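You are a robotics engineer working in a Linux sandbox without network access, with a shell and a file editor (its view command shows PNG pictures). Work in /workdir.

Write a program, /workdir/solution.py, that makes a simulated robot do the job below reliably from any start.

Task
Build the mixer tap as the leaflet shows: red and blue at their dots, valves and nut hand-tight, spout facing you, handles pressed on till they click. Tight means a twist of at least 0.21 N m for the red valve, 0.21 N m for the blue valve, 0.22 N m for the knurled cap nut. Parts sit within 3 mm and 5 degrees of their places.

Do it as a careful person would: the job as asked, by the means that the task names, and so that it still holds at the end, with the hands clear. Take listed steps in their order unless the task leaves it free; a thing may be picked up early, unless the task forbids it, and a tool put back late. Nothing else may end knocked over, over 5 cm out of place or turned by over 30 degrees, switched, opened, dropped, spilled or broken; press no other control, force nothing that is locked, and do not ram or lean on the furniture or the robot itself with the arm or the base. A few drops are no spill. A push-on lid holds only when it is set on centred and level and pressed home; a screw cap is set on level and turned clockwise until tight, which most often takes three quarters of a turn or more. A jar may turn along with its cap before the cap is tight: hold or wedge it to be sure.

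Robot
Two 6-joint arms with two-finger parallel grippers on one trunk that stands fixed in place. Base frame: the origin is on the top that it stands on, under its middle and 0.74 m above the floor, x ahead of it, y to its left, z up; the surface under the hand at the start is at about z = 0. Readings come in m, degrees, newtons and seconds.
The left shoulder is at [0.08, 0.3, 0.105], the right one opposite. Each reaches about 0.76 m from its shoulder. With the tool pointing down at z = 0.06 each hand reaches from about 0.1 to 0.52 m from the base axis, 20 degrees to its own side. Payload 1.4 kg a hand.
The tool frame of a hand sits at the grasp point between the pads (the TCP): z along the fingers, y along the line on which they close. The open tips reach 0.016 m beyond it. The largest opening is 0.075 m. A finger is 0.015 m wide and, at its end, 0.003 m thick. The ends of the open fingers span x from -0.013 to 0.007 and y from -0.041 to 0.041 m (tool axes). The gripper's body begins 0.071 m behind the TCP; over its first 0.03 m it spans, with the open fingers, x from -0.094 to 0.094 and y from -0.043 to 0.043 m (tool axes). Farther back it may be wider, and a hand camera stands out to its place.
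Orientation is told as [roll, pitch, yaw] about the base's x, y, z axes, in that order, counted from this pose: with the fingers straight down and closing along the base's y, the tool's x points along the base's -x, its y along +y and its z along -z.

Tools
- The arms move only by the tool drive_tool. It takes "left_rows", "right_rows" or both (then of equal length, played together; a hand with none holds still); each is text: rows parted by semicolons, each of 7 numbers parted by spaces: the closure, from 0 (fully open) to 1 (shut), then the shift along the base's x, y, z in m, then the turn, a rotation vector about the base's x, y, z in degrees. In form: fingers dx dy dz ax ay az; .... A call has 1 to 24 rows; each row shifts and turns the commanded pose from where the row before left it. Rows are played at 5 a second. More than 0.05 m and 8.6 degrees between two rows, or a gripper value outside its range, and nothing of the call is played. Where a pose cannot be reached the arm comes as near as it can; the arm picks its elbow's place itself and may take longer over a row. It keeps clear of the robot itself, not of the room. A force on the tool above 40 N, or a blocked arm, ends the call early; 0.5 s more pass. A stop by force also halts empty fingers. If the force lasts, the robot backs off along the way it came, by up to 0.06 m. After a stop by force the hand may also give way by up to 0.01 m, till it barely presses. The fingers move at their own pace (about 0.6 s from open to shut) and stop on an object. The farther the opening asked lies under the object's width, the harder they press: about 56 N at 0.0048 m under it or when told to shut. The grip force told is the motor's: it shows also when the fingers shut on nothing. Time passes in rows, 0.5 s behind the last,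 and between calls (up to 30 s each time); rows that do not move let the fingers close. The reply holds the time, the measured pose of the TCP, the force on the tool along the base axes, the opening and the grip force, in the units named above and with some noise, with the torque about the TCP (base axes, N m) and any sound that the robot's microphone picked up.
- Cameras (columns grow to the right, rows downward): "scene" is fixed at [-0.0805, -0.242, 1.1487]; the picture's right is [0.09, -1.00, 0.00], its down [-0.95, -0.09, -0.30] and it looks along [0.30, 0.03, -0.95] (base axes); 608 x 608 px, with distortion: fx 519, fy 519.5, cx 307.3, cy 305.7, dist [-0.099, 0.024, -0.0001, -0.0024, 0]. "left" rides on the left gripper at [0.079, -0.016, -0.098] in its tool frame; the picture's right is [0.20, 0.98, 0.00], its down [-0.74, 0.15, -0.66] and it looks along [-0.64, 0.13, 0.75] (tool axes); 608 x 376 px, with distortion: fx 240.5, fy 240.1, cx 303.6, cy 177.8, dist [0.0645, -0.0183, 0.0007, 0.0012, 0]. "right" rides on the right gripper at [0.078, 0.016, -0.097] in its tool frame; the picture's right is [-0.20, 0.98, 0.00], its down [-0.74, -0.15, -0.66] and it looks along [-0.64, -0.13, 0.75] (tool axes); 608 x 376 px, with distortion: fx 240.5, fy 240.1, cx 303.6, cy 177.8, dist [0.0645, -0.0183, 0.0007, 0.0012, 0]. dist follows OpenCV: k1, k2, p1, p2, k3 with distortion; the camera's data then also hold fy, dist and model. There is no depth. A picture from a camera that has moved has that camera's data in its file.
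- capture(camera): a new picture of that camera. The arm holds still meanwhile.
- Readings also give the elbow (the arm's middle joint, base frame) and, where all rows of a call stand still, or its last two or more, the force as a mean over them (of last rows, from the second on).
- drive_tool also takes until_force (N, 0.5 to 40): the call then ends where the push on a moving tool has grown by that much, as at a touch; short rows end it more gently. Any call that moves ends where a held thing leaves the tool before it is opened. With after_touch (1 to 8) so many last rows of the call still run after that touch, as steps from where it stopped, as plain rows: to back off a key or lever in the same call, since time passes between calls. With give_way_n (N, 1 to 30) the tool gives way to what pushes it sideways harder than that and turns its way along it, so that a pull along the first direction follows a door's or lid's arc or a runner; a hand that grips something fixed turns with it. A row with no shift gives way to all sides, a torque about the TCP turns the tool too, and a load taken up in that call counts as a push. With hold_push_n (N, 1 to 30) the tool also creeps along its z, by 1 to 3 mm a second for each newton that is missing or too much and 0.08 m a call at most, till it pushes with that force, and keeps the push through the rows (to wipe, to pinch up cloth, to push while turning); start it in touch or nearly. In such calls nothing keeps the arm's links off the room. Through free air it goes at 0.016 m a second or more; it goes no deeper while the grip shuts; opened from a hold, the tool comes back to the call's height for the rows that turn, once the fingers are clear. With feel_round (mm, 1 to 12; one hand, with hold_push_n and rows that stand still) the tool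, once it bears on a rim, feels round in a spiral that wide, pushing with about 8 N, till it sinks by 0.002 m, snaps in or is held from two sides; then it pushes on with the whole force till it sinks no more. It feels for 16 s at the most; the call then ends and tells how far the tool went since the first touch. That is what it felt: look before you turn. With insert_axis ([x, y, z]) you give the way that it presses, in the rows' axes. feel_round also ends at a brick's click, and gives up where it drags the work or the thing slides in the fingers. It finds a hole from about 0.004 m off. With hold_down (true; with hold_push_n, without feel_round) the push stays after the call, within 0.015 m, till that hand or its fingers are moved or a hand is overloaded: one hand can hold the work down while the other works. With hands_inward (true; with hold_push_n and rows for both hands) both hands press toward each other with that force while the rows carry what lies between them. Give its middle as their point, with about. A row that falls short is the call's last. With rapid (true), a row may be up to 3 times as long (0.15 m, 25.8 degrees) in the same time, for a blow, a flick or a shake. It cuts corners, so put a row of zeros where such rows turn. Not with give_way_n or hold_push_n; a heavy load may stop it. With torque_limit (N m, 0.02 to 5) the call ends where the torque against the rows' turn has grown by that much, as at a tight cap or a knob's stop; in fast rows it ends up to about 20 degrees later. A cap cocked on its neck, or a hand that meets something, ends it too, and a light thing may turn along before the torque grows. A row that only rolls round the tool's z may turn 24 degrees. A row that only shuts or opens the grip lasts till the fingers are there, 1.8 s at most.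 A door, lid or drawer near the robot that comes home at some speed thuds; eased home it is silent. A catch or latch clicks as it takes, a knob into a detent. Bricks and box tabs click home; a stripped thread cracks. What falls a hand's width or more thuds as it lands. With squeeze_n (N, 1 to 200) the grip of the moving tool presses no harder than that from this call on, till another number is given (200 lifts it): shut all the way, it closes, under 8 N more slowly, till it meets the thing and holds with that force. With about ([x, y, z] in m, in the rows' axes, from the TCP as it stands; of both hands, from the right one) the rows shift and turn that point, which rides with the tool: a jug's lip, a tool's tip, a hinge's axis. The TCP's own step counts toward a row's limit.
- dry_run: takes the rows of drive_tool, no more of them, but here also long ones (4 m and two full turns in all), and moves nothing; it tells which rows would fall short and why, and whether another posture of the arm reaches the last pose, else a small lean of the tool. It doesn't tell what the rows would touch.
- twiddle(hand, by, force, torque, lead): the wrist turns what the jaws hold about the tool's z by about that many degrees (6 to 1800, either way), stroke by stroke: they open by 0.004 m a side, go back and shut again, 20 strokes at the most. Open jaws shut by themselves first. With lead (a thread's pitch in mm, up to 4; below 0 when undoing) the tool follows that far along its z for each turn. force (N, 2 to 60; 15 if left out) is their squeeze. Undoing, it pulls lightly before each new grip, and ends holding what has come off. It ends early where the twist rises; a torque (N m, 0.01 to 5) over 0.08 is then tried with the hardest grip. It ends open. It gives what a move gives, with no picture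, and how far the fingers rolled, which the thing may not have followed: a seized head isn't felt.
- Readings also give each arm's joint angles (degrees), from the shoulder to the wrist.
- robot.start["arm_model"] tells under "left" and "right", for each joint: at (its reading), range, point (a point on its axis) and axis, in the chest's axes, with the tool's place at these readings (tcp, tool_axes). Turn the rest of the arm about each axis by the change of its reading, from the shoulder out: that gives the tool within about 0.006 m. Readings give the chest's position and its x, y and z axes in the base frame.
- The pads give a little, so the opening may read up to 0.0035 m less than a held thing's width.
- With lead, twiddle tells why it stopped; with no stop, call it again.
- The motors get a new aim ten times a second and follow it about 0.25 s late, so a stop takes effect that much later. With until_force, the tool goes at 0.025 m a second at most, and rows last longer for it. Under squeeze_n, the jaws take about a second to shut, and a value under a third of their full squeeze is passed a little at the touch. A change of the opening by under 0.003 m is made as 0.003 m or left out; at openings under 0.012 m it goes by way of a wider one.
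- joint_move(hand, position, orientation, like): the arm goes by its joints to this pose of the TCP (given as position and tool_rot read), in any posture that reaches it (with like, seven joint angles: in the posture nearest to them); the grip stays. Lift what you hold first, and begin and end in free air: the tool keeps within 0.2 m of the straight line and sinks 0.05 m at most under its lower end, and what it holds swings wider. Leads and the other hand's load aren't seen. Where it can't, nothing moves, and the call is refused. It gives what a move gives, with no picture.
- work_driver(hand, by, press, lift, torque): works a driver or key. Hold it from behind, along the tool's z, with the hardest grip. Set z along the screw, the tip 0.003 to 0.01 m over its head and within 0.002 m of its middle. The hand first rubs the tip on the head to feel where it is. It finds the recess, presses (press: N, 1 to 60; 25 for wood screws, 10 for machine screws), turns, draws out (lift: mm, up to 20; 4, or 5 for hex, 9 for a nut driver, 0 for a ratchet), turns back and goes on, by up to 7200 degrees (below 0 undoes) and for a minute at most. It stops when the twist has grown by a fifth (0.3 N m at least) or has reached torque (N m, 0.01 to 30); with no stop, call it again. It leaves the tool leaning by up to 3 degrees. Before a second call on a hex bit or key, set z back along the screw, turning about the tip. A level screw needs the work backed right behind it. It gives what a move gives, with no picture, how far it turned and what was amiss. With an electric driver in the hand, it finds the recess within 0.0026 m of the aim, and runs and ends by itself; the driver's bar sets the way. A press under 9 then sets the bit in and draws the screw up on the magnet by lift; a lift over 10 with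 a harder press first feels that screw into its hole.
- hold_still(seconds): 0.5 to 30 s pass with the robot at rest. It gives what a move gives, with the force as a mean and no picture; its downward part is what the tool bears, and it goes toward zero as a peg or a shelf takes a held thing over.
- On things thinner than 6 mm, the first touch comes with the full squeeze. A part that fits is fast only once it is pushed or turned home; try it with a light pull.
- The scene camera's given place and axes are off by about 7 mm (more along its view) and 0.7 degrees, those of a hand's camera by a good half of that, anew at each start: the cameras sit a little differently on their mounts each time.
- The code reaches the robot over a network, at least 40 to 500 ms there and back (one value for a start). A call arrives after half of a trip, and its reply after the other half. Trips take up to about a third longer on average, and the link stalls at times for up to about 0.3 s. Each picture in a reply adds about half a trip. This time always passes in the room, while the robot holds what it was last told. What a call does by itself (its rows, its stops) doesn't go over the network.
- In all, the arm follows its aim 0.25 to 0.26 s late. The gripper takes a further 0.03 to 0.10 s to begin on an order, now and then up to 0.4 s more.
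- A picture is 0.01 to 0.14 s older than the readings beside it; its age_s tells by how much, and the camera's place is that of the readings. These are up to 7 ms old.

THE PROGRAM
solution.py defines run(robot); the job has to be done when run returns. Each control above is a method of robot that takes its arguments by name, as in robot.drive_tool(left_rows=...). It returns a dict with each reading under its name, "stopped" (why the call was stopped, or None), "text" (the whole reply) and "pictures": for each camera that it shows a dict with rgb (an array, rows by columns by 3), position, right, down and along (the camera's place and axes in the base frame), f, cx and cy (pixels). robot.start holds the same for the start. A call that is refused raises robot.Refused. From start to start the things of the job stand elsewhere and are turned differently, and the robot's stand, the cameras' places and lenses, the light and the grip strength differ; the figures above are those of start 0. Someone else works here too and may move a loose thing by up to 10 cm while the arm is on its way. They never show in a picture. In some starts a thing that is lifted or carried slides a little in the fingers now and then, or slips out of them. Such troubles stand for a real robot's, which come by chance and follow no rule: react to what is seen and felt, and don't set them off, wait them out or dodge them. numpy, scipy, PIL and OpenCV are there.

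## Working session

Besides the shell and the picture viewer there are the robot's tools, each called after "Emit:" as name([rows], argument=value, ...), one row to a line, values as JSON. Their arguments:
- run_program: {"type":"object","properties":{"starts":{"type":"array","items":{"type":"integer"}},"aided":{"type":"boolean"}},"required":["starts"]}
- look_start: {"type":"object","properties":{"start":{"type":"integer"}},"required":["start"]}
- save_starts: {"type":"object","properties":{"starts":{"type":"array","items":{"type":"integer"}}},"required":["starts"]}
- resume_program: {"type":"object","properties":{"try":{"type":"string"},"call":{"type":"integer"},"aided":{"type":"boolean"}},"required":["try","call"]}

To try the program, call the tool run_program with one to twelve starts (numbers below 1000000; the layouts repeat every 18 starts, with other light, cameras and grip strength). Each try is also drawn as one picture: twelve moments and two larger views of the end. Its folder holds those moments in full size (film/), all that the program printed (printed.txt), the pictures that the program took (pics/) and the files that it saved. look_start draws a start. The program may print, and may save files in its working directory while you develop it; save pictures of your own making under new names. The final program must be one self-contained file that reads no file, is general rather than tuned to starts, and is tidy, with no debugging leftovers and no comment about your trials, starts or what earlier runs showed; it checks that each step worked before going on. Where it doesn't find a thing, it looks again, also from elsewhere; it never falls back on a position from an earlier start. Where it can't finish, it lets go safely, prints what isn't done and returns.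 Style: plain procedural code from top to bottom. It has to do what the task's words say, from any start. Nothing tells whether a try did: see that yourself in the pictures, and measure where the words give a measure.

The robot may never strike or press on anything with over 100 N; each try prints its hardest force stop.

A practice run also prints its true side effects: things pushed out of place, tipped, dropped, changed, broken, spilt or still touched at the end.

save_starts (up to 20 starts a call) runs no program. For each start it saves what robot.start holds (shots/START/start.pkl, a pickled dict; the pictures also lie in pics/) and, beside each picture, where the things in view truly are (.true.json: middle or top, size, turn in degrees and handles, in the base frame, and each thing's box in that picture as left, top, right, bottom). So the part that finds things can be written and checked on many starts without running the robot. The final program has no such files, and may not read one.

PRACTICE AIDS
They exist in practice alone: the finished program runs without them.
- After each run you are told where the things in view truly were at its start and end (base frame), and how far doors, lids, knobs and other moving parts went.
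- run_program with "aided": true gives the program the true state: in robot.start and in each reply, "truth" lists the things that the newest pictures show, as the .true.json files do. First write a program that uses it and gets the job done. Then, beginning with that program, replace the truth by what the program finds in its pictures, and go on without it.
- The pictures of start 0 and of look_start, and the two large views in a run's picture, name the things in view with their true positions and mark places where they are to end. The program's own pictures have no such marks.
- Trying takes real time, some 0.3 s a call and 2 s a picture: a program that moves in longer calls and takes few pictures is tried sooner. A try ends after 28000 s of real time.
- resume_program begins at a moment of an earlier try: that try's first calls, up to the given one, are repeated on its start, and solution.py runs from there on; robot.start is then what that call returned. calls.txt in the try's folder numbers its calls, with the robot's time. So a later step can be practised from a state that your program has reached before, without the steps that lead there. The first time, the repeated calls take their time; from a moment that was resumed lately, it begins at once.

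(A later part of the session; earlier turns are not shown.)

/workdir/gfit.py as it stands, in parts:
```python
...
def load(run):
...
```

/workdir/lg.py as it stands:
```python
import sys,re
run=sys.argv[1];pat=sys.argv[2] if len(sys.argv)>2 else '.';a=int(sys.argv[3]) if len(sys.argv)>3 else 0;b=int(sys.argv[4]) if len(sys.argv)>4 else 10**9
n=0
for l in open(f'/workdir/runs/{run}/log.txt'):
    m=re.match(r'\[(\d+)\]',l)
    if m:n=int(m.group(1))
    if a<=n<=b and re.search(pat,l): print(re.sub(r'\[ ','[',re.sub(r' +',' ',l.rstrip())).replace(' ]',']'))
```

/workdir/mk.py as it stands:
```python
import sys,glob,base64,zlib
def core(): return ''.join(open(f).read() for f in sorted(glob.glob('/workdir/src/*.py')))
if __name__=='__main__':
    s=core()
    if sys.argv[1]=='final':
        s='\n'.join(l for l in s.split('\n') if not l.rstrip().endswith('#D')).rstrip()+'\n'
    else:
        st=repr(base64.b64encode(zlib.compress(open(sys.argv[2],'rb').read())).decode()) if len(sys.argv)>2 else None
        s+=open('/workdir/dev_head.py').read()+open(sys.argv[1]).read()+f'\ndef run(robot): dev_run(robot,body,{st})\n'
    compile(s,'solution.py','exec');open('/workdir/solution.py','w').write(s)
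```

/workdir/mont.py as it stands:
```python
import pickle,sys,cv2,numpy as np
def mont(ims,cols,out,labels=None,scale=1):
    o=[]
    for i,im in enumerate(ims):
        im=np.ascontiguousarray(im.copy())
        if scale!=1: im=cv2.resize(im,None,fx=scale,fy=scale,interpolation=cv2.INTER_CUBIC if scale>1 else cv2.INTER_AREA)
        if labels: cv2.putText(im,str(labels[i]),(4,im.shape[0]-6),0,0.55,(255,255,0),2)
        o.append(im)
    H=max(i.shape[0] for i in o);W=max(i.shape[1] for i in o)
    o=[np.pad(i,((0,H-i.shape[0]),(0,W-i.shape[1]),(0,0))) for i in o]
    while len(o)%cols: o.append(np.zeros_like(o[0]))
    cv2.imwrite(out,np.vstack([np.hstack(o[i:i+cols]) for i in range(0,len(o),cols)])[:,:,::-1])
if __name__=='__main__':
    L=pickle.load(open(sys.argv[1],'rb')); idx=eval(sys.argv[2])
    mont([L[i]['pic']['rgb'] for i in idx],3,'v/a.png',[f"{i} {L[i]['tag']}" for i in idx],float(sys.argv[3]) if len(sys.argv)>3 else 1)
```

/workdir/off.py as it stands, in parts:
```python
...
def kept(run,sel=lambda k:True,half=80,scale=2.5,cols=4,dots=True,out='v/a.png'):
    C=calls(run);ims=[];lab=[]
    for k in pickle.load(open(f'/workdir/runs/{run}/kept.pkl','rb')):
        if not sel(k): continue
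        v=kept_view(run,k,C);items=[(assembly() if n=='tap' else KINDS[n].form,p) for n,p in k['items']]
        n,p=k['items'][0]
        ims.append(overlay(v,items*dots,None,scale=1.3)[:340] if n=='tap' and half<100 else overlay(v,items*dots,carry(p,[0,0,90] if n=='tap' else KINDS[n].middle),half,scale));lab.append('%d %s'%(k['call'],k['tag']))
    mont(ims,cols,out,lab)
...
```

View /workdir/v/a.png

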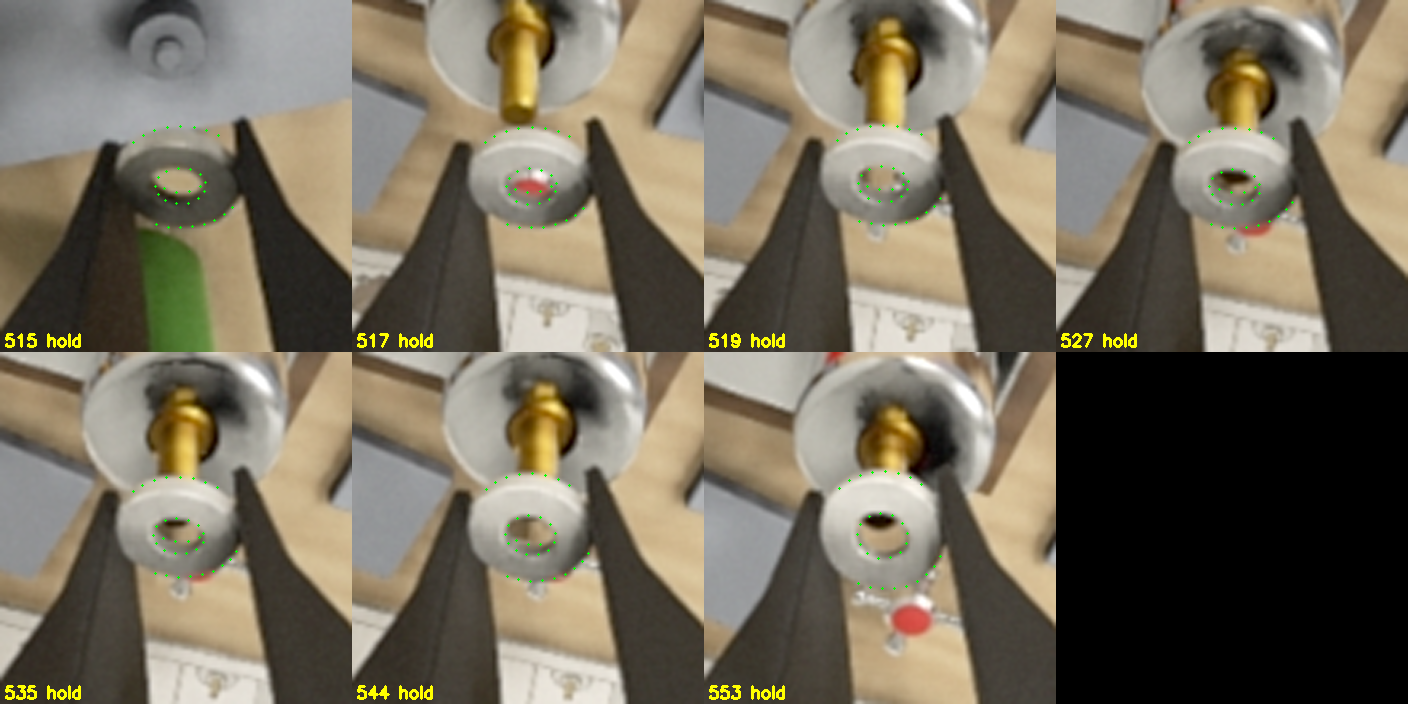

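```bash
cd /workdir && cat > pk.py <<'E'
import sys,re,glob,numpy as np
num=lambda t:[float(x) for x in re.findall(r'-?\d+\.?\d*(?:e-?\d+)?',t)]
for f in sorted(glob.glob(f'runs/{sys.argv[1]}_*/log.txt')):
    s=f.split('start')[1].split('/')[0];rows=[]
    for l in open(f):
        b=l.split('] ',1)[-1].strip()
        if b.startswith('=== STEP'): st=b[9:];k=0
        if b.startswith('HELD'): h=num(b)
        if b.startswith('peck '): p=num(b)
        if b.startswith('lower'): F=num(b)
        if b.startswith('pecked'):
            v=num(b);k+=1;ok=v[2]<v[3]
            if not ok or k>1: print(s,st,k,'OK' if ok else '--','true xy at start %4.1f %4.1f end %4.1f %4.1f'%(p[2]-h[0],p[3]-h[1],v[0]-h[0],v[1]-h[1]),'| z %.1f errz %.1f ray %.1f tilt %.0f/%.0f F %.0f'%(v[2],h[2],h[3],h[4],h[5],F[4]))
E
python pk.py 027 | sort -k2,2n -s
```

```text
25 0 washer 1 -- true xy at start  0.8  0.9 end  2.7  1.1 | z -0.8 errz 1.0 ray -1.2 tilt 0/1 F 4
25 0 washer 2 -- true xy at start  0.2 -0.7 end  0.6  0.1 | z -0.9 errz 0.3 ray -0.3 tilt 3/5 F 5
25 0 washer 3 OK true xy at start  0.6  0.5 end  0.3  0.6 | z -2.5 errz 1.0 ray -0.6 tilt 1/2 F 5
38 0 washer 1 -- true xy at start  0.6 -0.9 end -0.3 -1.4 | z -1.1 errz 0.4 ray 0.0 tilt 0/1 F 4
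38 0 washer 2 OK true xy at start -0.2 -0.6 end  0.3 -0.6 | z -4.2 errz -0.9 ray 0.9 tilt 2/2 F 3
19 1 washer 1 -- true xy at start  2.3 -0.8 end  1.5 -1.0 | z -2.1 errz -0.2 ray -1.4 tilt 11/1 F 6
19 1 washer 2 -- true xy at start  1.0 -1.4 end  1.4 -1.5 | z -1.0 errz -0.7 ray -0.7 tilt 4/10 F 5
19 1 washer 3 OK true xy at start  3.2 -0.7 end  3.7 -0.7 | z -3.0 errz 0.0 ray -0.9 tilt 0/14 F 6
25 1 washer 1 -- true xy at start  0.1  0.3 end -0.5  1.0 | z -0.4 errz 0.6 ray -0.3 tilt 0/1 F 3
25 1 washer 2 OK true xy at start  1.8  0.1 end  0.2  0.0 | z -3.5 errz 0.2 ray -0.9 tilt 0/2 F 5
33 2 red valve 1 -- true xy at start -0.7  1.4 end  0.3  1.4 | z 0.0 errz 0.8 ray -0.5 tilt 1/1 F 2
33 2 red valve 2 OK true xy at start -1.3 -0.1 end  0.7  0.7 | z -10.3 errz 0.7 ray -0.7 tilt 1/1 F -0
32 3 blue valve 1 -- true xy at start -0.6  2.0 end -0.3  3.1 | z -1.8 errz -1.4 ray 1.1 tilt 1/1 F 3
32 3 blue valve 2 OK true xy at start  0.3 -0.5 end  0.9 -1.3 | z -8.1 errz -2.4 ray 2.4 tilt 1/1 F 0
25 4 shroud 1 -- true xy at start  1.2  0.6 end  0.8  0.9 | z -3.8 errz 1.0 ray -1.5 tilt 1/1 F 5
25 4 shroud 2 OK true xy at start  1.1  1.1 end  1.2  0.7 | z -8.3 errz 0.3 ray -1.6 tilt 0/2 F -0
34 4 shroud 1 -- true xy at start  3.1  2.0 end  2.8  2.6 | z -3.6 errz 0.9 ray -1.2 tilt 2/3 F 11
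34 4 shroud 2 -- true xy at start -0.8  0.7 end -0.7  0.7 | z -2.4 errz 0.5 ray -0.2 tilt 12/16 F 7
34 4 shroud 3 -- true xy at start -1.4  0.4 end -1.5  0.5 | z -2.0 errz 0.3 ray -0.5 tilt 2/5 F 6
34 4 shroud 4 -- true xy at start -1.2 -1.0 end -1.0 -0.7 | z -2.4 errz 0.5 ray 0.1 tilt 1/5 F 4
34 4 shroud 5 -- true xy at start  0.3  1.2 end  2.1  2.5 | z -3.9 errz 0.1 ray -0.3 tilt 1/5 F 3
34 4 shroud 6 -- true xy at start -1.6 -0.5 end -1.6 -0.2 | z -2.1 errz 0.2 ray -0.3 tilt 0/4 F 3
34 4 shroud 7 -- true xy at start -1.0  1.2 end  0.8  3.2 | z -2.8 errz -0.1 ray -0.3 tilt 1/5 F 2
34 4 shroud 8 OK true xy at start  0.6 -1.5 end  1.0 -1.3 | z -8.9 errz 0.6 ray -0.2 tilt 0/4 F 1
32 5 shroud 1 -- true xy at start  4.0  4.1 end  4.8  4.5 | z 6.2 errz -10.3 ray 10.4 tilt 4/11 F 12
32 5 shroud 2 -- true xy at start  4.8  3.8 end  5.5  4.8 | z 5.3 errz -8.2 ray 8.4 tilt 3/6 F 17
32 5 shroud 3 OK true xy at start -3.4 -2.4 end -3.4 -2.4 | z -9.3 errz -7.3 ray 7.3 tilt 2/3 F 17
33 5 shroud 1 -- true xy at start  0.1 -1.0 end  0.9 -1.7 | z -2.8 errz 0.3 ray -1.1 tilt 1/1 F 5
33 5 shroud 2 -- true xy at start  1.0 -0.6 end  1.8 -0.2 | z -2.4 errz 0.7 ray -1.4 tilt 0/2 F 4
33 5 shroud 3 -- true xy at start  1.6 -2.1 end  1.9 -1.6 | z -1.8 errz 0.0 ray -1.1 tilt 0/2 F 5
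33 5 shroud 4 -- true xy at start  1.1  0.4 end  0.9  0.3 | z -2.9 errz 0.6 ray -1.5 tilt 0/1 F 2
33 5 shroud 5 -- true xy at start  1.8 -2.4 end  1.7 -2.4 | z -2.2 errz 0.1 ray -1.1 tilt 0/2 F 5
33 5 shroud 6 OK true xy at start -1.2  0.5 end -0.3  0.5 | z -8.7 errz 0.5 ray -1.8 tilt 1/2 F -0
35 5 shroud 1 -- true xy at start  1.1 -0.3 end  1.2  0.1 | z -3.7 errz 0.9 ray -1.6 tilt 0/1 F 2
35 5 shroud 2 -- true xy at start  1.0  0.2 end  1.8 -0.3 | z -2.2 errz 0.8 ray -1.3 tilt 1/2 F 4
35 5 shroud 3 -- true xy at start  2.0 -0.5 end  1.9 -0.5 | z -2.6 errz 1.1 ray -1.8 tilt 1/1 F 4
35 5 shroud 4 OK true xy at start  0.9  0.6 end -0.3  0.3 | z -10.4 errz 1.0 ray -1.6 tilt 0/1 F 0
39 5 shroud 1 -- true xy at start  1.3  0.0 end  1.1  0.8 | z 0.1 errz 0.7 ray -1.2 tilt 1/1 F 5
39 5 shroud 2 -- true xy at start  1.0  0.2 end  1.9 -1.0 | z 0.1 errz 0.3 ray -1.3 tilt 0/2 F 4
39 5 shroud 3 -- true xy at start  1.9  0.5 end  1.9  0.2 | z 0.8 errz -0.1 ray -0.9 tilt 0/2 F 2
39 5 shroud 4 OK true xy at start -0.0 -0.3 end -0.4 -0.8 | z -10.4 errz -0.3 ray -1.1 tilt 0/2 F -1
19 6 small ring 1 -- true xy at start -3.5 -0.4 end -4.5 -0.5 | z -3.8 errz -3.8 ray 4.9 tilt 1/7 F 6
19 6 small ring 2 -- true xy at start -3.5 -0.7 end -2.7 -0.2 | z -3.8 errz -3.5 ray 5.0 tilt 1/6 F 6
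19 6 small ring 3 -- true xy at start -3.1 -0.0 end -3.5 -0.9 | z -4.2 errz -3.8 ray 5.7 tilt 1/5 F 5
19 6 small ring 4 -- true xy at start -4.8 -0.8 end -5.8 -0.7 | z -4.7 errz -3.7 ray 5.2 tilt 7/7 F 6
19 6 small ring 5 OK true xy at start -1.3  0.2 end -0.4  0.8 | z -9.8 errz -1.0 ray 1.5 tilt 1/0 F 0
25 6 small ring 1 -- true xy at start -1.5 -0.5 end -0.3 -0.4 | z -2.9 errz -0.9 ray 1.8 tilt 1/1 F 3
25 6 small ring 2 OK true xy at start -0.8 -0.5 end  0.2 -0.3 | z -10.2 errz -1.3 ray 1.7 tilt 1/1 F 0
34 6 small ring 1 -- true xy at start -2.7 -2.3 end -1.9 -0.8 | z 2.4 errz 1.1 ray 2.3 tilt 24/1 F 0
34 6 small ring 2 -- true xy at start -1.1 -1.6 end  0.4 -0.5 | z -2.5 errz 3.7 ray 1.9 tilt 2/23 F 2
34 6 small ring 3 -- true xy at start -1.0 -1.5 end  0.2 -1.1 | z -4.5 errz 1.1 ray 3.3 tilt 3/21 F 4
34 6 small ring 4 -- true xy at start -1.9 -1.4 end -1.4 -0.4 | z -0.4 errz 1.8 ray 1.8 tilt 0/22 F 1
34 6 small ring 5 OK true xy at start  0.0 -0.3 end  1.4 -0.5 | z -7.7 errz 1.9 ray 2.4 tilt 1/21 F 1
35 6 small ring 1 -- true xy at start -1.3 -0.3 end -0.2  0.5 | z -4.2 errz -1.0 ray 1.4 tilt 1/1 F 1
35 6 small ring 2 OK true xy at start -1.5 -0.3 end -0.8  0.5 | z -8.6 errz -1.3 ray 1.9 tilt 0/0 F 1
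38 6 small ring 1 -- true xy at start -0.1  0.7 end  0.1  0.4 | z 0.3 errz -1.0 ray 2.2 tilt 2/14 F 4
38 6 small ring 2 OK true xy at start -2.4  0.5 end -0.0  1.2 | z -9.0 errz -0.6 ray 1.5 tilt 6/14 F 2
32 7 small ring 1 -- true xy at start  2.6 -0.0 end  2.3  0.2 | z 0.2 errz 0.2 ray -1.8 tilt 2/2 F 2
32 7 small ring 2 -- true xy at start  2.3  0.4 end  2.4  0.8 | z -1.1 errz 0.3 ray -1.8 tilt 2/3 F 5
32 7 small ring 3 -- true xy at start  3.1  1.4 end  2.7  0.3 | z -0.3 errz 1.0 ray -2.1 tilt 0/3 F 4
32 7 small ring 4 -- true xy at start  1.0 -0.1 end  1.6 -0.7 | z -2.4 errz 0.4 ray -2.1 tilt 2/4 F 5
32 7 small ring 5 -- true xy at start  3.5  0.5 end  8.4  0.6 | z -0.3 errz -0.1 ray -1.4 tilt 7/7 F 3
32 7 small ring 6 OK true xy at start -0.2  0.5 end  0.3 -0.3 | z -9.6 errz -0.2 ray -1.8 tilt 3/3 F 1
34 7 small ring 1 -- true xy at start -3.4 -1.8 end -1.4 -0.7 | z -0.2 errz 2.1 ray 3.7 tilt 1/19 F 1
34 7 small ring 2 -- true xy at start -4.2 -1.4 end -1.4  0.5 | z -0.7 errz 2.5 ray 4.1 tilt 1/21 F 1
34 7 small ring 3 -- true xy at start -3.9 -2.6 end -1.8 -1.4 | z -0.7 errz 2.5 ray 5.2 tilt 0/20 F 2
34 7 small ring 4 -- true xy at start -5.2 -1.3 end -0.5  0.2 | z -2.8 errz 2.7 ray 4.0 tilt 1/20 F 1
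34 7 small ring 5 -- true xy at start -1.0 -1.7 end -0.2  0.5 | z 0.5 errz 2.9 ray 4.3 tilt 5/21 F 2
34 7 small ring 6 -- true xy at start -7.1 -2.2 end -5.2 -1.4 | z 1.1 errz 2.2 ray 5.2 tilt 0/16 F 1
34 7 small ring 7 -- true xy at start -5.9 -0.7 end -3.1  0.1 | z 0.5 errz 1.8 ray 5.8 tilt 0/16 F 2
34 7 small ring 8 -- true xy at start -3.8 -2.5 end -1.0 -1.1 | z 0.6 errz 2.3 ray 4.8 tilt 0/16 F 2
34 7 small ring 9 -- true xy at start -0.6 -1.2 end  0.3 -0.8 | z 0.3 errz 2.5 ray 4.1 tilt 0/16 F 1
34 7 small ring 10 -- true xy at start -6.9 -2.1 end -6.2 -1.6 | z 1.3 errz 3.0 ray 3.3 tilt 0/16 F 2
34 7 small ring 11 -- true xy at start -2.8 -0.3 end -1.2  0.4 | z 0.5 errz 2.5 ray 3.6 tilt 0/15 F 1
34 7 small ring 12 -- true xy at start -5.0 -3.1 end -1.7 -1.0 | z -0.3 errz 1.8 ray 3.8 tilt 0/15 F 4
34 7 small ring 13 OK true xy at start -2.6 -0.9 end -0.7 -0.8 | z -10.6 errz -2.3 ray 3.5 tilt 0/2 F 0
32 10 large ring 1 -- true xy at start  0.6  0.9 end  1.2  0.6 | z 6.1 errz -0.7 ray 2.4 tilt 0/1 F 13
32 10 large ring 2 -- true xy at start  1.7  0.1 end  1.8  0.9 | z 5.8 errz -0.2 ray 1.6 tilt 1/1 F 15
32 10 large ring 3 OK true xy at start  0.7  0.6 end  2.3  0.6 | z 2.3 errz -0.7 ray 2.0 tilt 0/1 F 20
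25 11 nut 1 -- true xy at start -1.8  0.0 end -1.0  0.3 | z -0.1 errz 0.3 ray 0.8 tilt 1/1 F 2
25 11 nut 2 OK true xy at start -1.0 -0.6 end  0.2 -0.7 | z -2.6 errz 0.4 ray 0.9 tilt 0/1 F 5
35 11 nut 1 -- true xy at start  0.6  0.5 end -0.1  1.3 | z -1.4 errz 1.7 ray -1.0 tilt 0/0 F 5
35 11 nut 2 -- true xy at start  1.8  1.0 end  1.8  1.3 | z 1.7 errz 1.5 ray -2.6 tilt 1/0 F 4
35 11 nut 3 -- true xy at start  1.0  1.0 end  3.2  1.4 | z 2.2 errz 0.7 ray -0.5 tilt 0/1 F 2
35 11 nut 4 OK true xy at start -2.4  0.5 end -0.1 -0.8 | z -1.8 errz 1.1 ray 0.1 tilt 0/1 F 4
25 12 red handle 1 -- true xy at start -3.8  0.3 end -3.7  1.2 | z -2.1 errz -2.0 ray 3.7 tilt 1/0 F 3
25 12 red handle 2 -- true xy at start -2.6  0.4 end -4.0  0.8 | z -2.1 errz -1.9 ray 3.4 tilt 1/0 F 4
25 12 red handle 3 OK true xy at start -1.7 -0.3 end  0.5 -0.4 | z -9.6 errz -1.8 ray 3.5 tilt 0/1 F -0
32 12 red handle 1 -- true xy at start -1.3  1.0 end -1.0  1.2 | z -2.3 errz -1.9 ray 2.6 tilt 0/0 F 3
32 12 red handle 2 OK true xy at start -2.7  1.0 end -0.8  0.6 | z -10.1 errz -2.9 ray 3.6 tilt 1/1 F -0
25 13 blue handle 1 -- true xy at start -0.3  0.6 end  1.2  0.7 | z -0.6 errz -1.3 ray 1.5 tilt 1/2 F 5
25 13 blue handle 2 OK true xy at start  0.3  1.0 end  0.1 -0.3 | z -9.3 errz -0.7 ray 0.6 tilt 0/3 F -0
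38 13 blue handle 1 -- true xy at start -1.3  0.5 end  1.4  0.1 | z -1.8 errz -1.0 ray 0.8 tilt 1/3 F 4
38 13 blue handle 2 -- true xy at start -0.8  1.1 end  1.6  0.0 | z -2.5 errz -0.7 ray 0.5 tilt 0/3 F 3
38 13 blue handle 3 OK true xy at start  0.6 -0.8 end  0.0 -0.9 | z -9.0 errz -0.8 ray 1.3 tilt 1/3 F 1
39 13 blue handle 1 -- true xy at start  0.4  1.1 end  1.3  1.2 | z 1.6 errz -1.1 ray -0.3 tilt 1/1 F 5
39 13 blue handle 2 OK true xy at start -0.2  1.0 end  0.8 -0.0 | z -9.3 errz -1.3 ray 0.9 tilt 1/1 F 1
```

```bash
cd /workdir && export OMP_NUM_THREADS=1 && python lg.py 027_start34 'STEP [67]|take small|inspect small|gripped|hold small|TROUBLE|HELD' 490 700 | cut -c1-150 | head -34; cat > x.py <<'E'
exec(open('off.py').read())
K=[k['call'] for k in pickle.load(open('runs/027_start34/kept.pkl','rb')) if k['items'][0][0]=='small ring' and k['tag']!='tap'];print(K)
sel=K[:6]+K[11:17]
kept('027_start34',lambda k:k['call'] in sel and k['tag']!='tap',half=42,scale=3.4,cols=6,dots=True)
E
python x.py
```

```text
[498] HELD est-true [-0.31 -0.08 -0.28] along ray -0.1 tilt 0.5 true 3
[502] === STEP 6 small ring
[502] take small ring lean 30 cost 4.6 (2, 21.5, 4) 5.5 [50.94 43.72 67.11 41.02 90.82 0.81]
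[505] inspect small ring 0.92 0.92 1.0 0.91 [1.79 -0.98 0.12 -0.66 0.13 0.9]
[508] inspect small ring 0.18 0.71 0.82 0.94 [0.05 -0.03 0.26 -0.08 0.05 0.46]
[513] gripped 21.2 13.4 [2.6 -0.41 10.71]
[515] hold small ring 0.79 0.93 0 [0.05 0.06 -0.1 -0.61 -0.29 -0.39] 21.2
[517] hold small ring 0.81 0.94 0 [0.04 -0.39 -0.09 -0. 0.02 -0.08] 21.2
[517] HELD est-true [1.01 1.46 -0.12] along ray 1.6 tilt 1.3 true 1
[519] hold small ring 0.66 0.56 0 [-0.14 23.98 0.63 -2.18 0.01 0.16] 21.2
[519] HELD est-true [2.51 1.72 1.11] along ray 2.3 tilt 23.9 true 1
[527] hold small ring 0.62 0.71 0 [-0. -2.74 0.19 -1.41 0.02 -0.09] 21.2
[527] HELD est-true [1.24 1.6 3.73] along ray 1.9 tilt 2.5 true 23
[537] hold small ring 0.56 0.55 0 [-0.01 2.58 0.41 1.92 -0.01 0.46] 21.2
[537] HELD est-true [2.53 2.26 1.12] along ray 3.3 tilt 2.6 true 21
[548] hold small ring 0.41 0.48 0 [0. 0.44 -0.31 -0.72 0. 0.01] 21.2
[548] HELD est-true [1.24 1.29 1.79] along ray 1.8 tilt 0.4 true 22
[554] hold small ring 0.51 0.56 0 [-0.01 0.13 -0.94 0.55 -0. 0.48] 21.2
[554] HELD est-true [1.68 1.73 1.91] along ray 2.4 tilt 1.2 true 21
[566] hold small ring 0.36 0.51 0 [-0.02 1.23 -1.32 2.77 -0.01 0.25] 21.2
[566] HELD est-true [2.98 2.2 -0.73] along ray 3.7 tilt 1.5 true 17
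[569] === STEP 7 small ring
[569] take small ring lean 35 cost 6.75 (2, 21.5, 4) 5.5 [54.51 53.72 50.62 42.92 87.79 -4.76]
[572] inspect small ring 0.89 0.89 1.0 0.92 [3.11 -0.65 0.13 -0.91 -1.08 0.43]
[575] inspect small ring 0.15 0.6 0.84 0.94 [-0. -0. -0.04 2.1 -0.02 1.84]
[580] gripped 20.0 9.7 [3.74 -0.09 11.16]
[582] hold small ring 0.61 0.6 0 [0.09 19.23 -0.48 -2.25 0.05 0.7] 20.0
[584] hold small ring 0.68 0.69 0 [0. 1.45 0.2 -0.44 0. -0.31] 20.0
[584] HELD est-true [3.62 2. 2.69] along ray 4.0 tilt 0.7 true 19
[586] hold small ring 0.65 0.8 0 [0.01 0.69 0.47 -0.16 0.06 0.11] 20.0
[586] HELD est-true [3.44 1.43 2.15] along ray 3.7 tilt 1.0 true 19
[592] hold small ring 0.63 0.8 0 [0.01 -0.39 0.22 0.01 0.04 0.08] 20.0
[592] HELD est-true [3.8 1.45 2.55] along ray 4.1 tilt 1.2 true 21
[600] hold small ring 0.62 0.74 0 [0. 0.26 0.13 0.06 0.05 0.09] 20.0
[505, 508, 515, 517, 519, 527, 537, 548, 554, 566, 569, 572, 575, 582, 584, 586, 592, 600, 607, 615, 624, 630, 636, 644, 650, 658, 666, 728, 731, 743, 798, 800, 812, 814, 816, 827, 830]
```

View /workdir/v/a.png

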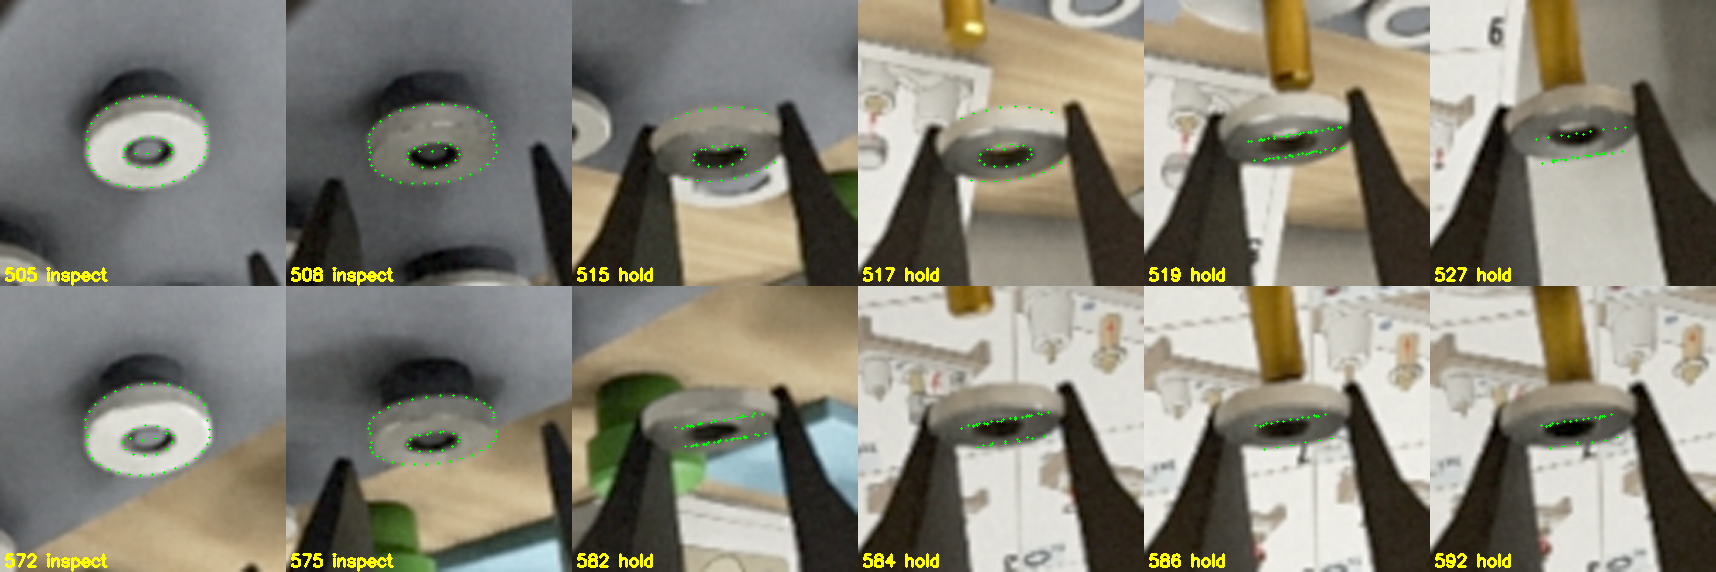

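```bash
cd /workdir && export OMP_NUM_THREADS=1 && python lg.py 027_start32 'take|inspect|gripped|hold|HELD|peck|insert|fitted|TRUE' 462 520 | cut -c1-130 | head -24; echo; python lg.py 027_start32 '.' 700 820 | awk '/STEP 10/,/STEP 11/' | grep -v "settle\|\] tap" | cut -c1-130|head -50; python lg.py 027_start35 '.' | grep -B12 -A6 TROUBLE | cut -c1-150
```

```text
[462] take shroud lean -15 cost 3.74 (30, 44, 9) 5.5 [-59.54 -21.11 147.29 54.42 107.17 -91.77]
[465] inspect shroud 0.66 0.66 0.67 1.0 [-0.44 0.01 0.18 3.31 1.11 -1.63]
[467] inspect shroud 0.64 0.64 0.59 1.0 [-0.31 0.1 -0.46 1.64 -0.51 -2.17]
[470] gripped 43.3 49.9 [-0.16 -0.34 5.55]
[472] hold shroud 0.59 0.62 0 [0.16 4.72 -0.08 0.59 -0.89 -1.78] 43.3
[475] hold shroud 0.68 0.78 6 [1.03 -22.37 -0.32 -4.53 -0.55 1.63] 43.3
[475] HELD est-true [-5.79 -10.09 -10.41] along ray 14.6 tilt 22.7 true 5
[480] hold shroud 0.79 0.86 0 [-0.7 2.46 0.1 3.97 -0.22 -4.67] 43.5
[480] HELD est-true [-1.86 -2.21 -10.26] along ray 10.4 tilt 3.5 true 11
[484] peck 0.0 0.0 [2.11 1.86 6.8]
[486] pecked [2.94 2.31 6.2] inside -6
[490] hold shroud 0.88 0.99 0 [1.14 1.27 -0.16 1.29 -0.16 -2.28] 43.5
[490] HELD est-true [-1.84 -2.14 -8.15] along ray 8.4 tilt 2.9 true 6
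[494] peck 0.0 0.0 [2.92 1.64 6.96]
[497] pecked [3.61 2.71 5.34] inside -6
[501] hold shroud 0.91 0.97 0 [-0.15 0.95 0.02 2.58 0.76 -2.06] 43.5
[501] HELD est-true [-0.52 0.29 -7.3] along ray 7.3 tilt 2.0 true 3
[505] peck 1.1 0.0 [-3.9 -2.13 -9.34]
[505] pecked [-3.9 -2.13 -9.34] inside -6
[510] hold shroud 0.86 0.97 0 [-1.77 -1.74 0.22 -2.26 0.19 0.71] 43.5
[510] HELD est-true [-2.03 -2.5 -7.26] along ray 7.7 tilt 2.9 true 2
[510] inserted [-3.79 -5.66 77.57] 2.93
[513] fitted shroud 0.65 0.7 0.97 [0.06 -1.45 -4.69] tilt 0.83 yaw -149.28
[513] TRUE [1. -76. 86.] est-true [-1.03 -1.13 -4.9] tilt 0 yaw 125.0

[75] prepare blue handle 10.28
[75] take blue handle lean -25 cost 6.53 (21, 50, 6) 5.5 [-39.73 9.39 125.73 46.94 114.9 -86.99]
[79] inspect blue handle 0.51 0.51 0.75 1.0 [0.03 0.07 -0.4 1. -0.87 0.43]
[80] settle [-1.63 -0.95 1.39] [-0.2, 0.0, 0.6]
[81] inspect blue handle 0.51 0.51 0.77 1.0 [-0.03 0.03 -0.24 0.23 -0.11 -0.11]
[82] settle [-0.8 0.26 0.61] [-0.2, -0.7, 0.3]
[83] settle [1.66 1.52 -1.64] [0.1, 0.1, -0.3]
[84] settle [0.14 0.85 -1.48] [0.2, 0.5, 0.1]
[85] settle [-1.2 -1.51 -0.29] [-0.1, 0.0, 0.0]
[86] settle [-0.59 0.07 -0.34] [0.3, 0.5, 0.2]
[87] gripped 49.1 53.8 [0.32 -0.48 8.54]
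[89] hold blue handle 0.53 0.71 0 [0.36 1.4 -2.4 -1.88 0.08 -0.35] 49.1
[89] TROUBLE the blue handle can't be brought to its place as it is held
[94] lower 4.0 3.79 [0.1, -0.3, 0.8]
[95] lower 8.0 7.1 [-0.1, 0.1, -0.4]
[96] lower 12.0 10.79 [0.2, -0.4, 0.0]
[97] lower 16.0 14.69 [0.3, 0.0, -0.4]
[98] lower 20.0 18.55 [0.6, -2.2, -0.5]
[99] lower 24.0 21.87 [0.4, -0.2, 0.3]
```

```bash
cd /workdir && export OMP_NUM_THREADS=1 && cat sl.py; python sl.py 027 | cut -c1-220 | head -40; python lg.py 027_start19 '.' 55 72 | cut -c1-140 | tail -12; cat hb.py
```

```text
# slides of the held part by the truth, in the tool's frame
exec(open('off.py').read())
for f in sorted(glob.glob('runs/%s*/kept.pkl'%sys.argv[1])):
    run=f.split('/')[1];C=calls(run);K=pickle.load(open(f,'rb'));last=None;out=[]
    for k in K:
        if k['tag'] not in('hold','inspect'): continue
        c=C[k['call']];S.errors=c['errors'];S.foot_guess=c['foot'];n=k['call']
        while 'right_position' not in C[n]['reply']: n-=1
        take_reading(C[n]['reply']);S.robot=Record(truth=k['truth']);name,P=k['items'][0]
        est,t=truth_near(KINDS[name],P)
        if t is None: continue
        if k['tag']=='inspect': last=('i',t,k['call']);continue
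        p=carry(inverse(tool()),t[1])
        if last and last[0]=='i':
            g=max(n for n,c in C.items() if n<k['call'] and 'squeeze_n' in c['kw']);take_reading(C[g]['reply']);p0=carry(inverse(tool()),last[1][1]);d=(p-p0)*[1,0,1]
            if length(d)>2.5: out.append('%d lift %s %s'%(k['call'],name,d.round(0)))
        elif last:
            d=p-last[1]
            if length(d)>3.5: out.append('%d %s %s tilt %d>%d'%(k['call'],name,d.round(0),last[2],t[3]))
        last=('h',p,t[3])
    print(run,'; '.join(out))
027_start19 257 red valve [ 2.  1. -3.] tilt 90>3; 359 blue valve [ 1. -2. -4.] tilt 90>4
027_start25 396 shroud [-2.  3.  2.] tilt 1>2
027_start32 527 small ring [2. 1. 3.] tilt 0>2; 632 large ring [2. 0. 3.] tilt 0>1; 664 lift spout [ 7.  0. 15.]; 713 large ring [2. 3. 3.] tilt 3>1; 746 large ring [-4.  0. -4.] tilt 1>2
027_start33 69 red valve [ 1. -4. -2.] tilt 90>91
027_start34 382 shroud [-4.  1. -0.] tilt 3>16
027_start35 681 lift large ring [-2.  0. -2.]
027_start38 440 lift small ring [-2.  0. -3.]; 487 lift small ring [-2.  0. -3.]; 856 blue handle [-3. -1. -2.] tilt 1>3
027_start39 475 lift small ring [-0.  0. -3.]; 505 lift small ring [-1.  0. -3.]
[58] inspect red valve 0.56 0.56 0.88 1.0 [-0.02 0.03 0.04 -1.07 -0.87 1.3]
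[59] settle [0.95 -0.49 1.17] [-0.9, 0.7, 1.2]
[60] inspect red valve 0.57 0.57 0.89 1.0 [-0.09 0.14 -0.06 0.62 -0.06 1.48]
[61] settle [-0.63 -0.55 0.3] [-0.3, 0.2, 0.3]
[62] settle [0.13 -1. -1.42] [-1.2, -0.3, 0.9]
[63] settle [-0.29 -0.48 -1.27] [0.0, -0.6, -0.1]
[64] settle [0.13 0.24 -1.85] [-0.8, -1.4, -0.7]
[65] settle [-0.07 0.23 -1.45] [0.3, 0.2, -0.7]
[66] gripped 29.7 49.3 [0.79 -0.23 8.57]
[68] hold red valve 0.63 0.89 0 [0. 0.09 0.01 0.07 -0.25 -0.48] 29.7
[69] stopped stopped in row 7 (right hand): the held thing left the tool; the commanded pose is now the measured one []
[69] TROUBLE the red valve slipped out of the fingers
# replays looks before and after each grip against the truth
exec(open('/workdir/off.py').read())
exec(os.environ.get('X',''))
def episodes(run,names):
    C=calls(run);K=pickle.load(open(f'runs/{run}/kept.pkl','rb'));taps={k['call']:k['items'][0][1] for k in K if k['tag']=='tap'};E=[];last=None
    for k in K:
        if k['tag'] not in ('inspect','hold'): continue
        if k['tag']=='inspect' and (last!='inspect' or len(E[-1])==2): E.append([])
        last=k['tag'];k['tap']=taps.get(k['call'])
        if E: E[-1].append(k)
    return C,[e for e in E if len(e)>2 and (not names or e[0]['items'][0][0].endswith(names))]
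def replay(run,names):
    global LOG,look,set_opening,keep,check_hold
    LOG=io.StringIO();keep=lambda *a:0;check_hold=lambda:0;S.tried=[];C,E=episodes(run,names);out=[]
    for e in E:
        sort=KINDS[e[0]['items'][0][0]];item=None
        for j,k in enumerate(e):
            v=kept_view(run,k,C);S.robot=Record(truth=k['truth'],count=k['call']);look=lambda:v;ok='';hid=None
            me=min((i for i in S.things if i.kind is sort),key=lambda i:length(origin(i.pose)-origin(k['items'][0][1])))
            if item is None: item=me;item.pose=grounded(sort,item.pose);S.held=None
            else: S.things=[item if i is me else i for i in S.things]
            item.fitted=False
            try:
                if j<2: inspect(item,j==0);P=item.pose
                else:
                    if j==2:
                        g=max(n for n,c in C.items() if n<k['call'] and 'squeeze_n' in c['kw']);take_reading(C[g-1]['reply']);set_opening=lambda *a,**kw:take_reading(C[g]['reply'])
                        shut_on(item,min(sort.grips,key=lambda r:abs(r[1]-C[g]['reply']['right_opening']*1e3)));v=kept_view(run,k,C);S.things=[item if i.kind is sort and np.allclose(i.pose,me.pose) else i for i in S.things]
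                    hid=None if k['tap'] is None else moved_solids(assembly(item).solids,k['tap']);measure_hold(v,hid);P=v.tool@S.hold
            except Failed: ok='FAILED';P=item.pose if j<2 or not S.held else v.tool@S.hold
            T=np.eye(4) if k['tap'] is None else k['tap'];est,t=truth_near(sort,inverse(T)@P)
            if t: out.append(dict(run=run,call=k['call'],j=j,name=sort.name,e=est-t[1],tilt=tilt(inverse(T)@P),true=t[3],depth=(est-t[1])@unit(est-origin(inverse(T)@v.eye)),tap=k['tap'] is not None,ok=ok,line=LOG.getvalue().split('\n')[-2].split(sort.name)[-1],im=overlay(v,[(sort.form,P,hid)],carry(P,sort.middle),50 if sort.height<6 else 75,3.2 if sort.height<6 else 2.1)))
            if ok and j<3: break
    return out
if __name__=='__main__':
    import multiprocessing as mp,re
    runs=sorted(r.split('/')[-1] for p in sys.argv[1].split(',') for r in glob.glob('runs/%s*'%p));names=tuple(sys.argv[2].split(',')) if len(sys.argv)>2 and sys.argv[2] else None
    lim=float(sys.argv[3]) if len(sys.argv)>3 else 2.2
    with mp.Pool(2) as p: R=sum(p.starmap(replay,[(r,names) for r in runs]),[])
    for n in dict.fromkeys(r['name'] if 'ring' in r['name'] else r['name'].split()[-1] for r in R):
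        for lab,sel in (('look2',lambda r:r['j']==1),('attap',lambda r:r['tap'])):
            Q=[r for r in R if r['name'].endswith(n) and sel(r)]
            if Q:
                x=np.array([[length(r['e'][:2]),r['e'][2],r['depth'],r['tilt']-r['true']] for r in Q])
                print('%-10s %s n %d xy med %.1f p90 %.1f max %.1f | z %.1f sd %.1f | depth %.1f sd %.1f | tilt sd %.1f | failed %d'%(n,lab,len(x),*np.percentile(x[:,0],[50,90,100]),np.median(x[:,1]),x[:,1].std(),np.median(x[:,2]),x[:,2].std(),x[:,3].std(),sum(bool(r['ok']) for r in Q)))
    bad=[r for r in R if r['ok'] or (r['tap'] and (length(r['e'][:2])>lim or abs(r['tilt']-r['true'])>5))];seen={};show=[]
    for r in bad:
        k=(r['run'],r['name']);seen[k]=seen.get(k,0)+1
        if seen[k]<=2: show.append(r)
    for r in show[:15]: print(r['run'][-2:],r['call'],r['j'],r['name'],r['e'].round(1),'%.0f/%d'%(r['tilt'],r['true']),re.sub(' +',' ',r['line']),r['ok'])
    if show: mont([r['im'] for r in show[:15]],5,'v/a.png',['%s %d'%(r['run'][-2:],r['call']) for r in show[:15]])
```

```bash
cd /workdir && export OMP_NUM_THREADS=1 && python lg.py 027_start32 '.' 655 775 | grep -v "settle\|\] tap\|lower" | cut -c1-130|head -50; cat > x.py <<'E'
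exec(open('off.py').read())
kept('027_start32',lambda k:(655<=k['call']<=750 or 470<k['call']<481) and k['tag']!='tap',half=85,scale=1.7,cols=6,dots=True)
E
python x.py
```

```text
[657] inspect spout 0.55 0.55 0.75 0.85 [-0.54 -0.04 -0.22 0.3 0.68 -0.28]
[661] gripped 35.4 50.0 [0.61 -0. 2.82]
[664] hold spout 0.55 0.64 12 [0.49 -9.1 0.1 -0.11 -0.2 -1.45] 35.4
[666] hold spout 0.59 0.79 0 [-0.35 0.46 -0.89 0.21 -0.17 -1.19] 35.4
[666] HELD est-true [0.28 0.3 -0.64] along ray 0.8 tilt 1.6 true 1
[671] hold spout 0.55 0.8 0 [0.16 -0.17 -0.04 -0.04 0. 0.2] 35.4
[671] HELD est-true [1.88 -0.34 0.33] along ray 0.3 tilt 0.5 true 1
[675] peck 0.0 0.0 [-0.87 0.17 2.12]
[679] pecked [0.46 0.11 -9.75] inside -6.0
[691] hold spout 0.57 0.72 0 [1.71 -0.04 -0.33 -0.22 -0.42 0.79] 35.4
[691] HELD est-true [2.4 0.63 -0.72] along ray 1.8 tilt 2.0 true 1
[691] inserted [2.35 -0.3 64.72] 2.05
[694] fitted spout 0.53 0.7 0.66 [1.14 0.21 -1.18] tilt 0.98 yaw -178.09
[694] TRUE [-55. 0. 102.] est-true [1.63 -1.24 0.76] tilt 2 yaw -90.0
[696] fitted spout 0.55 0.69 0.88 [-0.11 -0.96 -1.3] tilt 0.34 yaw 178.59
[696] TRUE [-55. 0. 102.] est-true [0.77 0.55 1.2] tilt 2 yaw -90.0
[696] checkpoint s10
[696] === STEP 10 large ring
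[696] take large ring lean 30 cost 4.38 (2, 37.5, 4) 5.5 [43.94 46.9 60.97 42.4 92.93 1.51]
[699] inspect large ring 0.93 0.93 1.0 0.42 [-0. 0.01 -0. -2.59 -1.11 -3.28]
[702] inspect large ring 0.58 0.72 0.86 0.39 [0.01 0.02 -0.23 0.88 1.1 -0.99]
[708] gripped 37.1 13.5 [2.61 -0.48 9.95]
[711] hold large ring 0.63 0.86 0 [-1.09 -0.35 2.43 -3.81 0.03 0.31] 37.1
[713] hold large ring 0.58 0.92 0 [-0.23 0.08 0.57 0.04 -0.07 -0.28] 37.1
[713] HELD est-true [0.49 0.01 0.02] along ray 0.4 tilt 1.3 true 1
[717] hold large ring 0.62 0.93 0 [0. -0.02 -0. 0.08 0.17 0.82] 37.1
[717] HELD est-true [2.31 0.16 -0.73] along ray 2.4 tilt 0.2 true 1
[721] peck 0.0 0.0 [2.91 1.05 6.6]
[723] pecked [3.49 0.77 6.14] inside 2.5
[727] hold large ring 0.66 0.93 0 [0.16 0.25 -0.4 0.01 0.03 0.14] 37.1
[727] HELD est-true [1.5 0.76 -0.19] along ray 1.6 tilt 0.8 true 1
[731] peck 0.0 0.0 [3.23 0.84 6.2]
[733] pecked [3.26 1.66 5.82] inside 2.5
[737] hold large ring 0.64 0.91 0 [-0.04 -0.13 0.1 0.04 -0.04 -0.] 37.1
[737] HELD est-true [1.78 0.56 -0.68] along ray 2.0 tilt 0.5 true 1
[741] peck 1.1 0.0 [2.48 1.15 4.69]
[744] pecked [4.05 1.16 2.3] inside 2.5
[746] hold large ring 0.71 0.97 0 [0.02 0.1 -0.06 -0.04 -0.09 0.01] 37.1
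[746] HELD est-true [2.34 0.25 -4.17] along ray 3.7 tilt 0.8 true 2
[746] inserted [5.36 1.23 119.84] 0.84
[748] pinch 1.79 [6.7 10.77 94.82 77.35 82.15 71.92]
[756] pinched 36.9
[759] fitted large ring 0.93 0.99 1.0 [-0.05 0.57 -1.24] tilt 1.84 yaw -20.32
[759] TRUE [0. 0. 117.] est-true [-0.11 0.56 -0.94] tilt 2 yaw -97.0
[759] checkpoint s11
[759] === STEP 11 nut
[759] take nut lean 15 cost 3.05 (10, 35, 5.5) 5.5 [-10.35 -0.88 129.81 46.05 106.06 66.77]
[762] inspect nut 0.6 0.6 0.73 0.69 [0.04 0.04 0. 1.06 -0.17 0.23]
[764] inspect nut 0.56 0.56 0.73 0.62 [0.08 0.11 0.02 0.38 -1.14 0.46]
[767] gripped 34.7 50.2 [-0.05 1.08 9.22]
```

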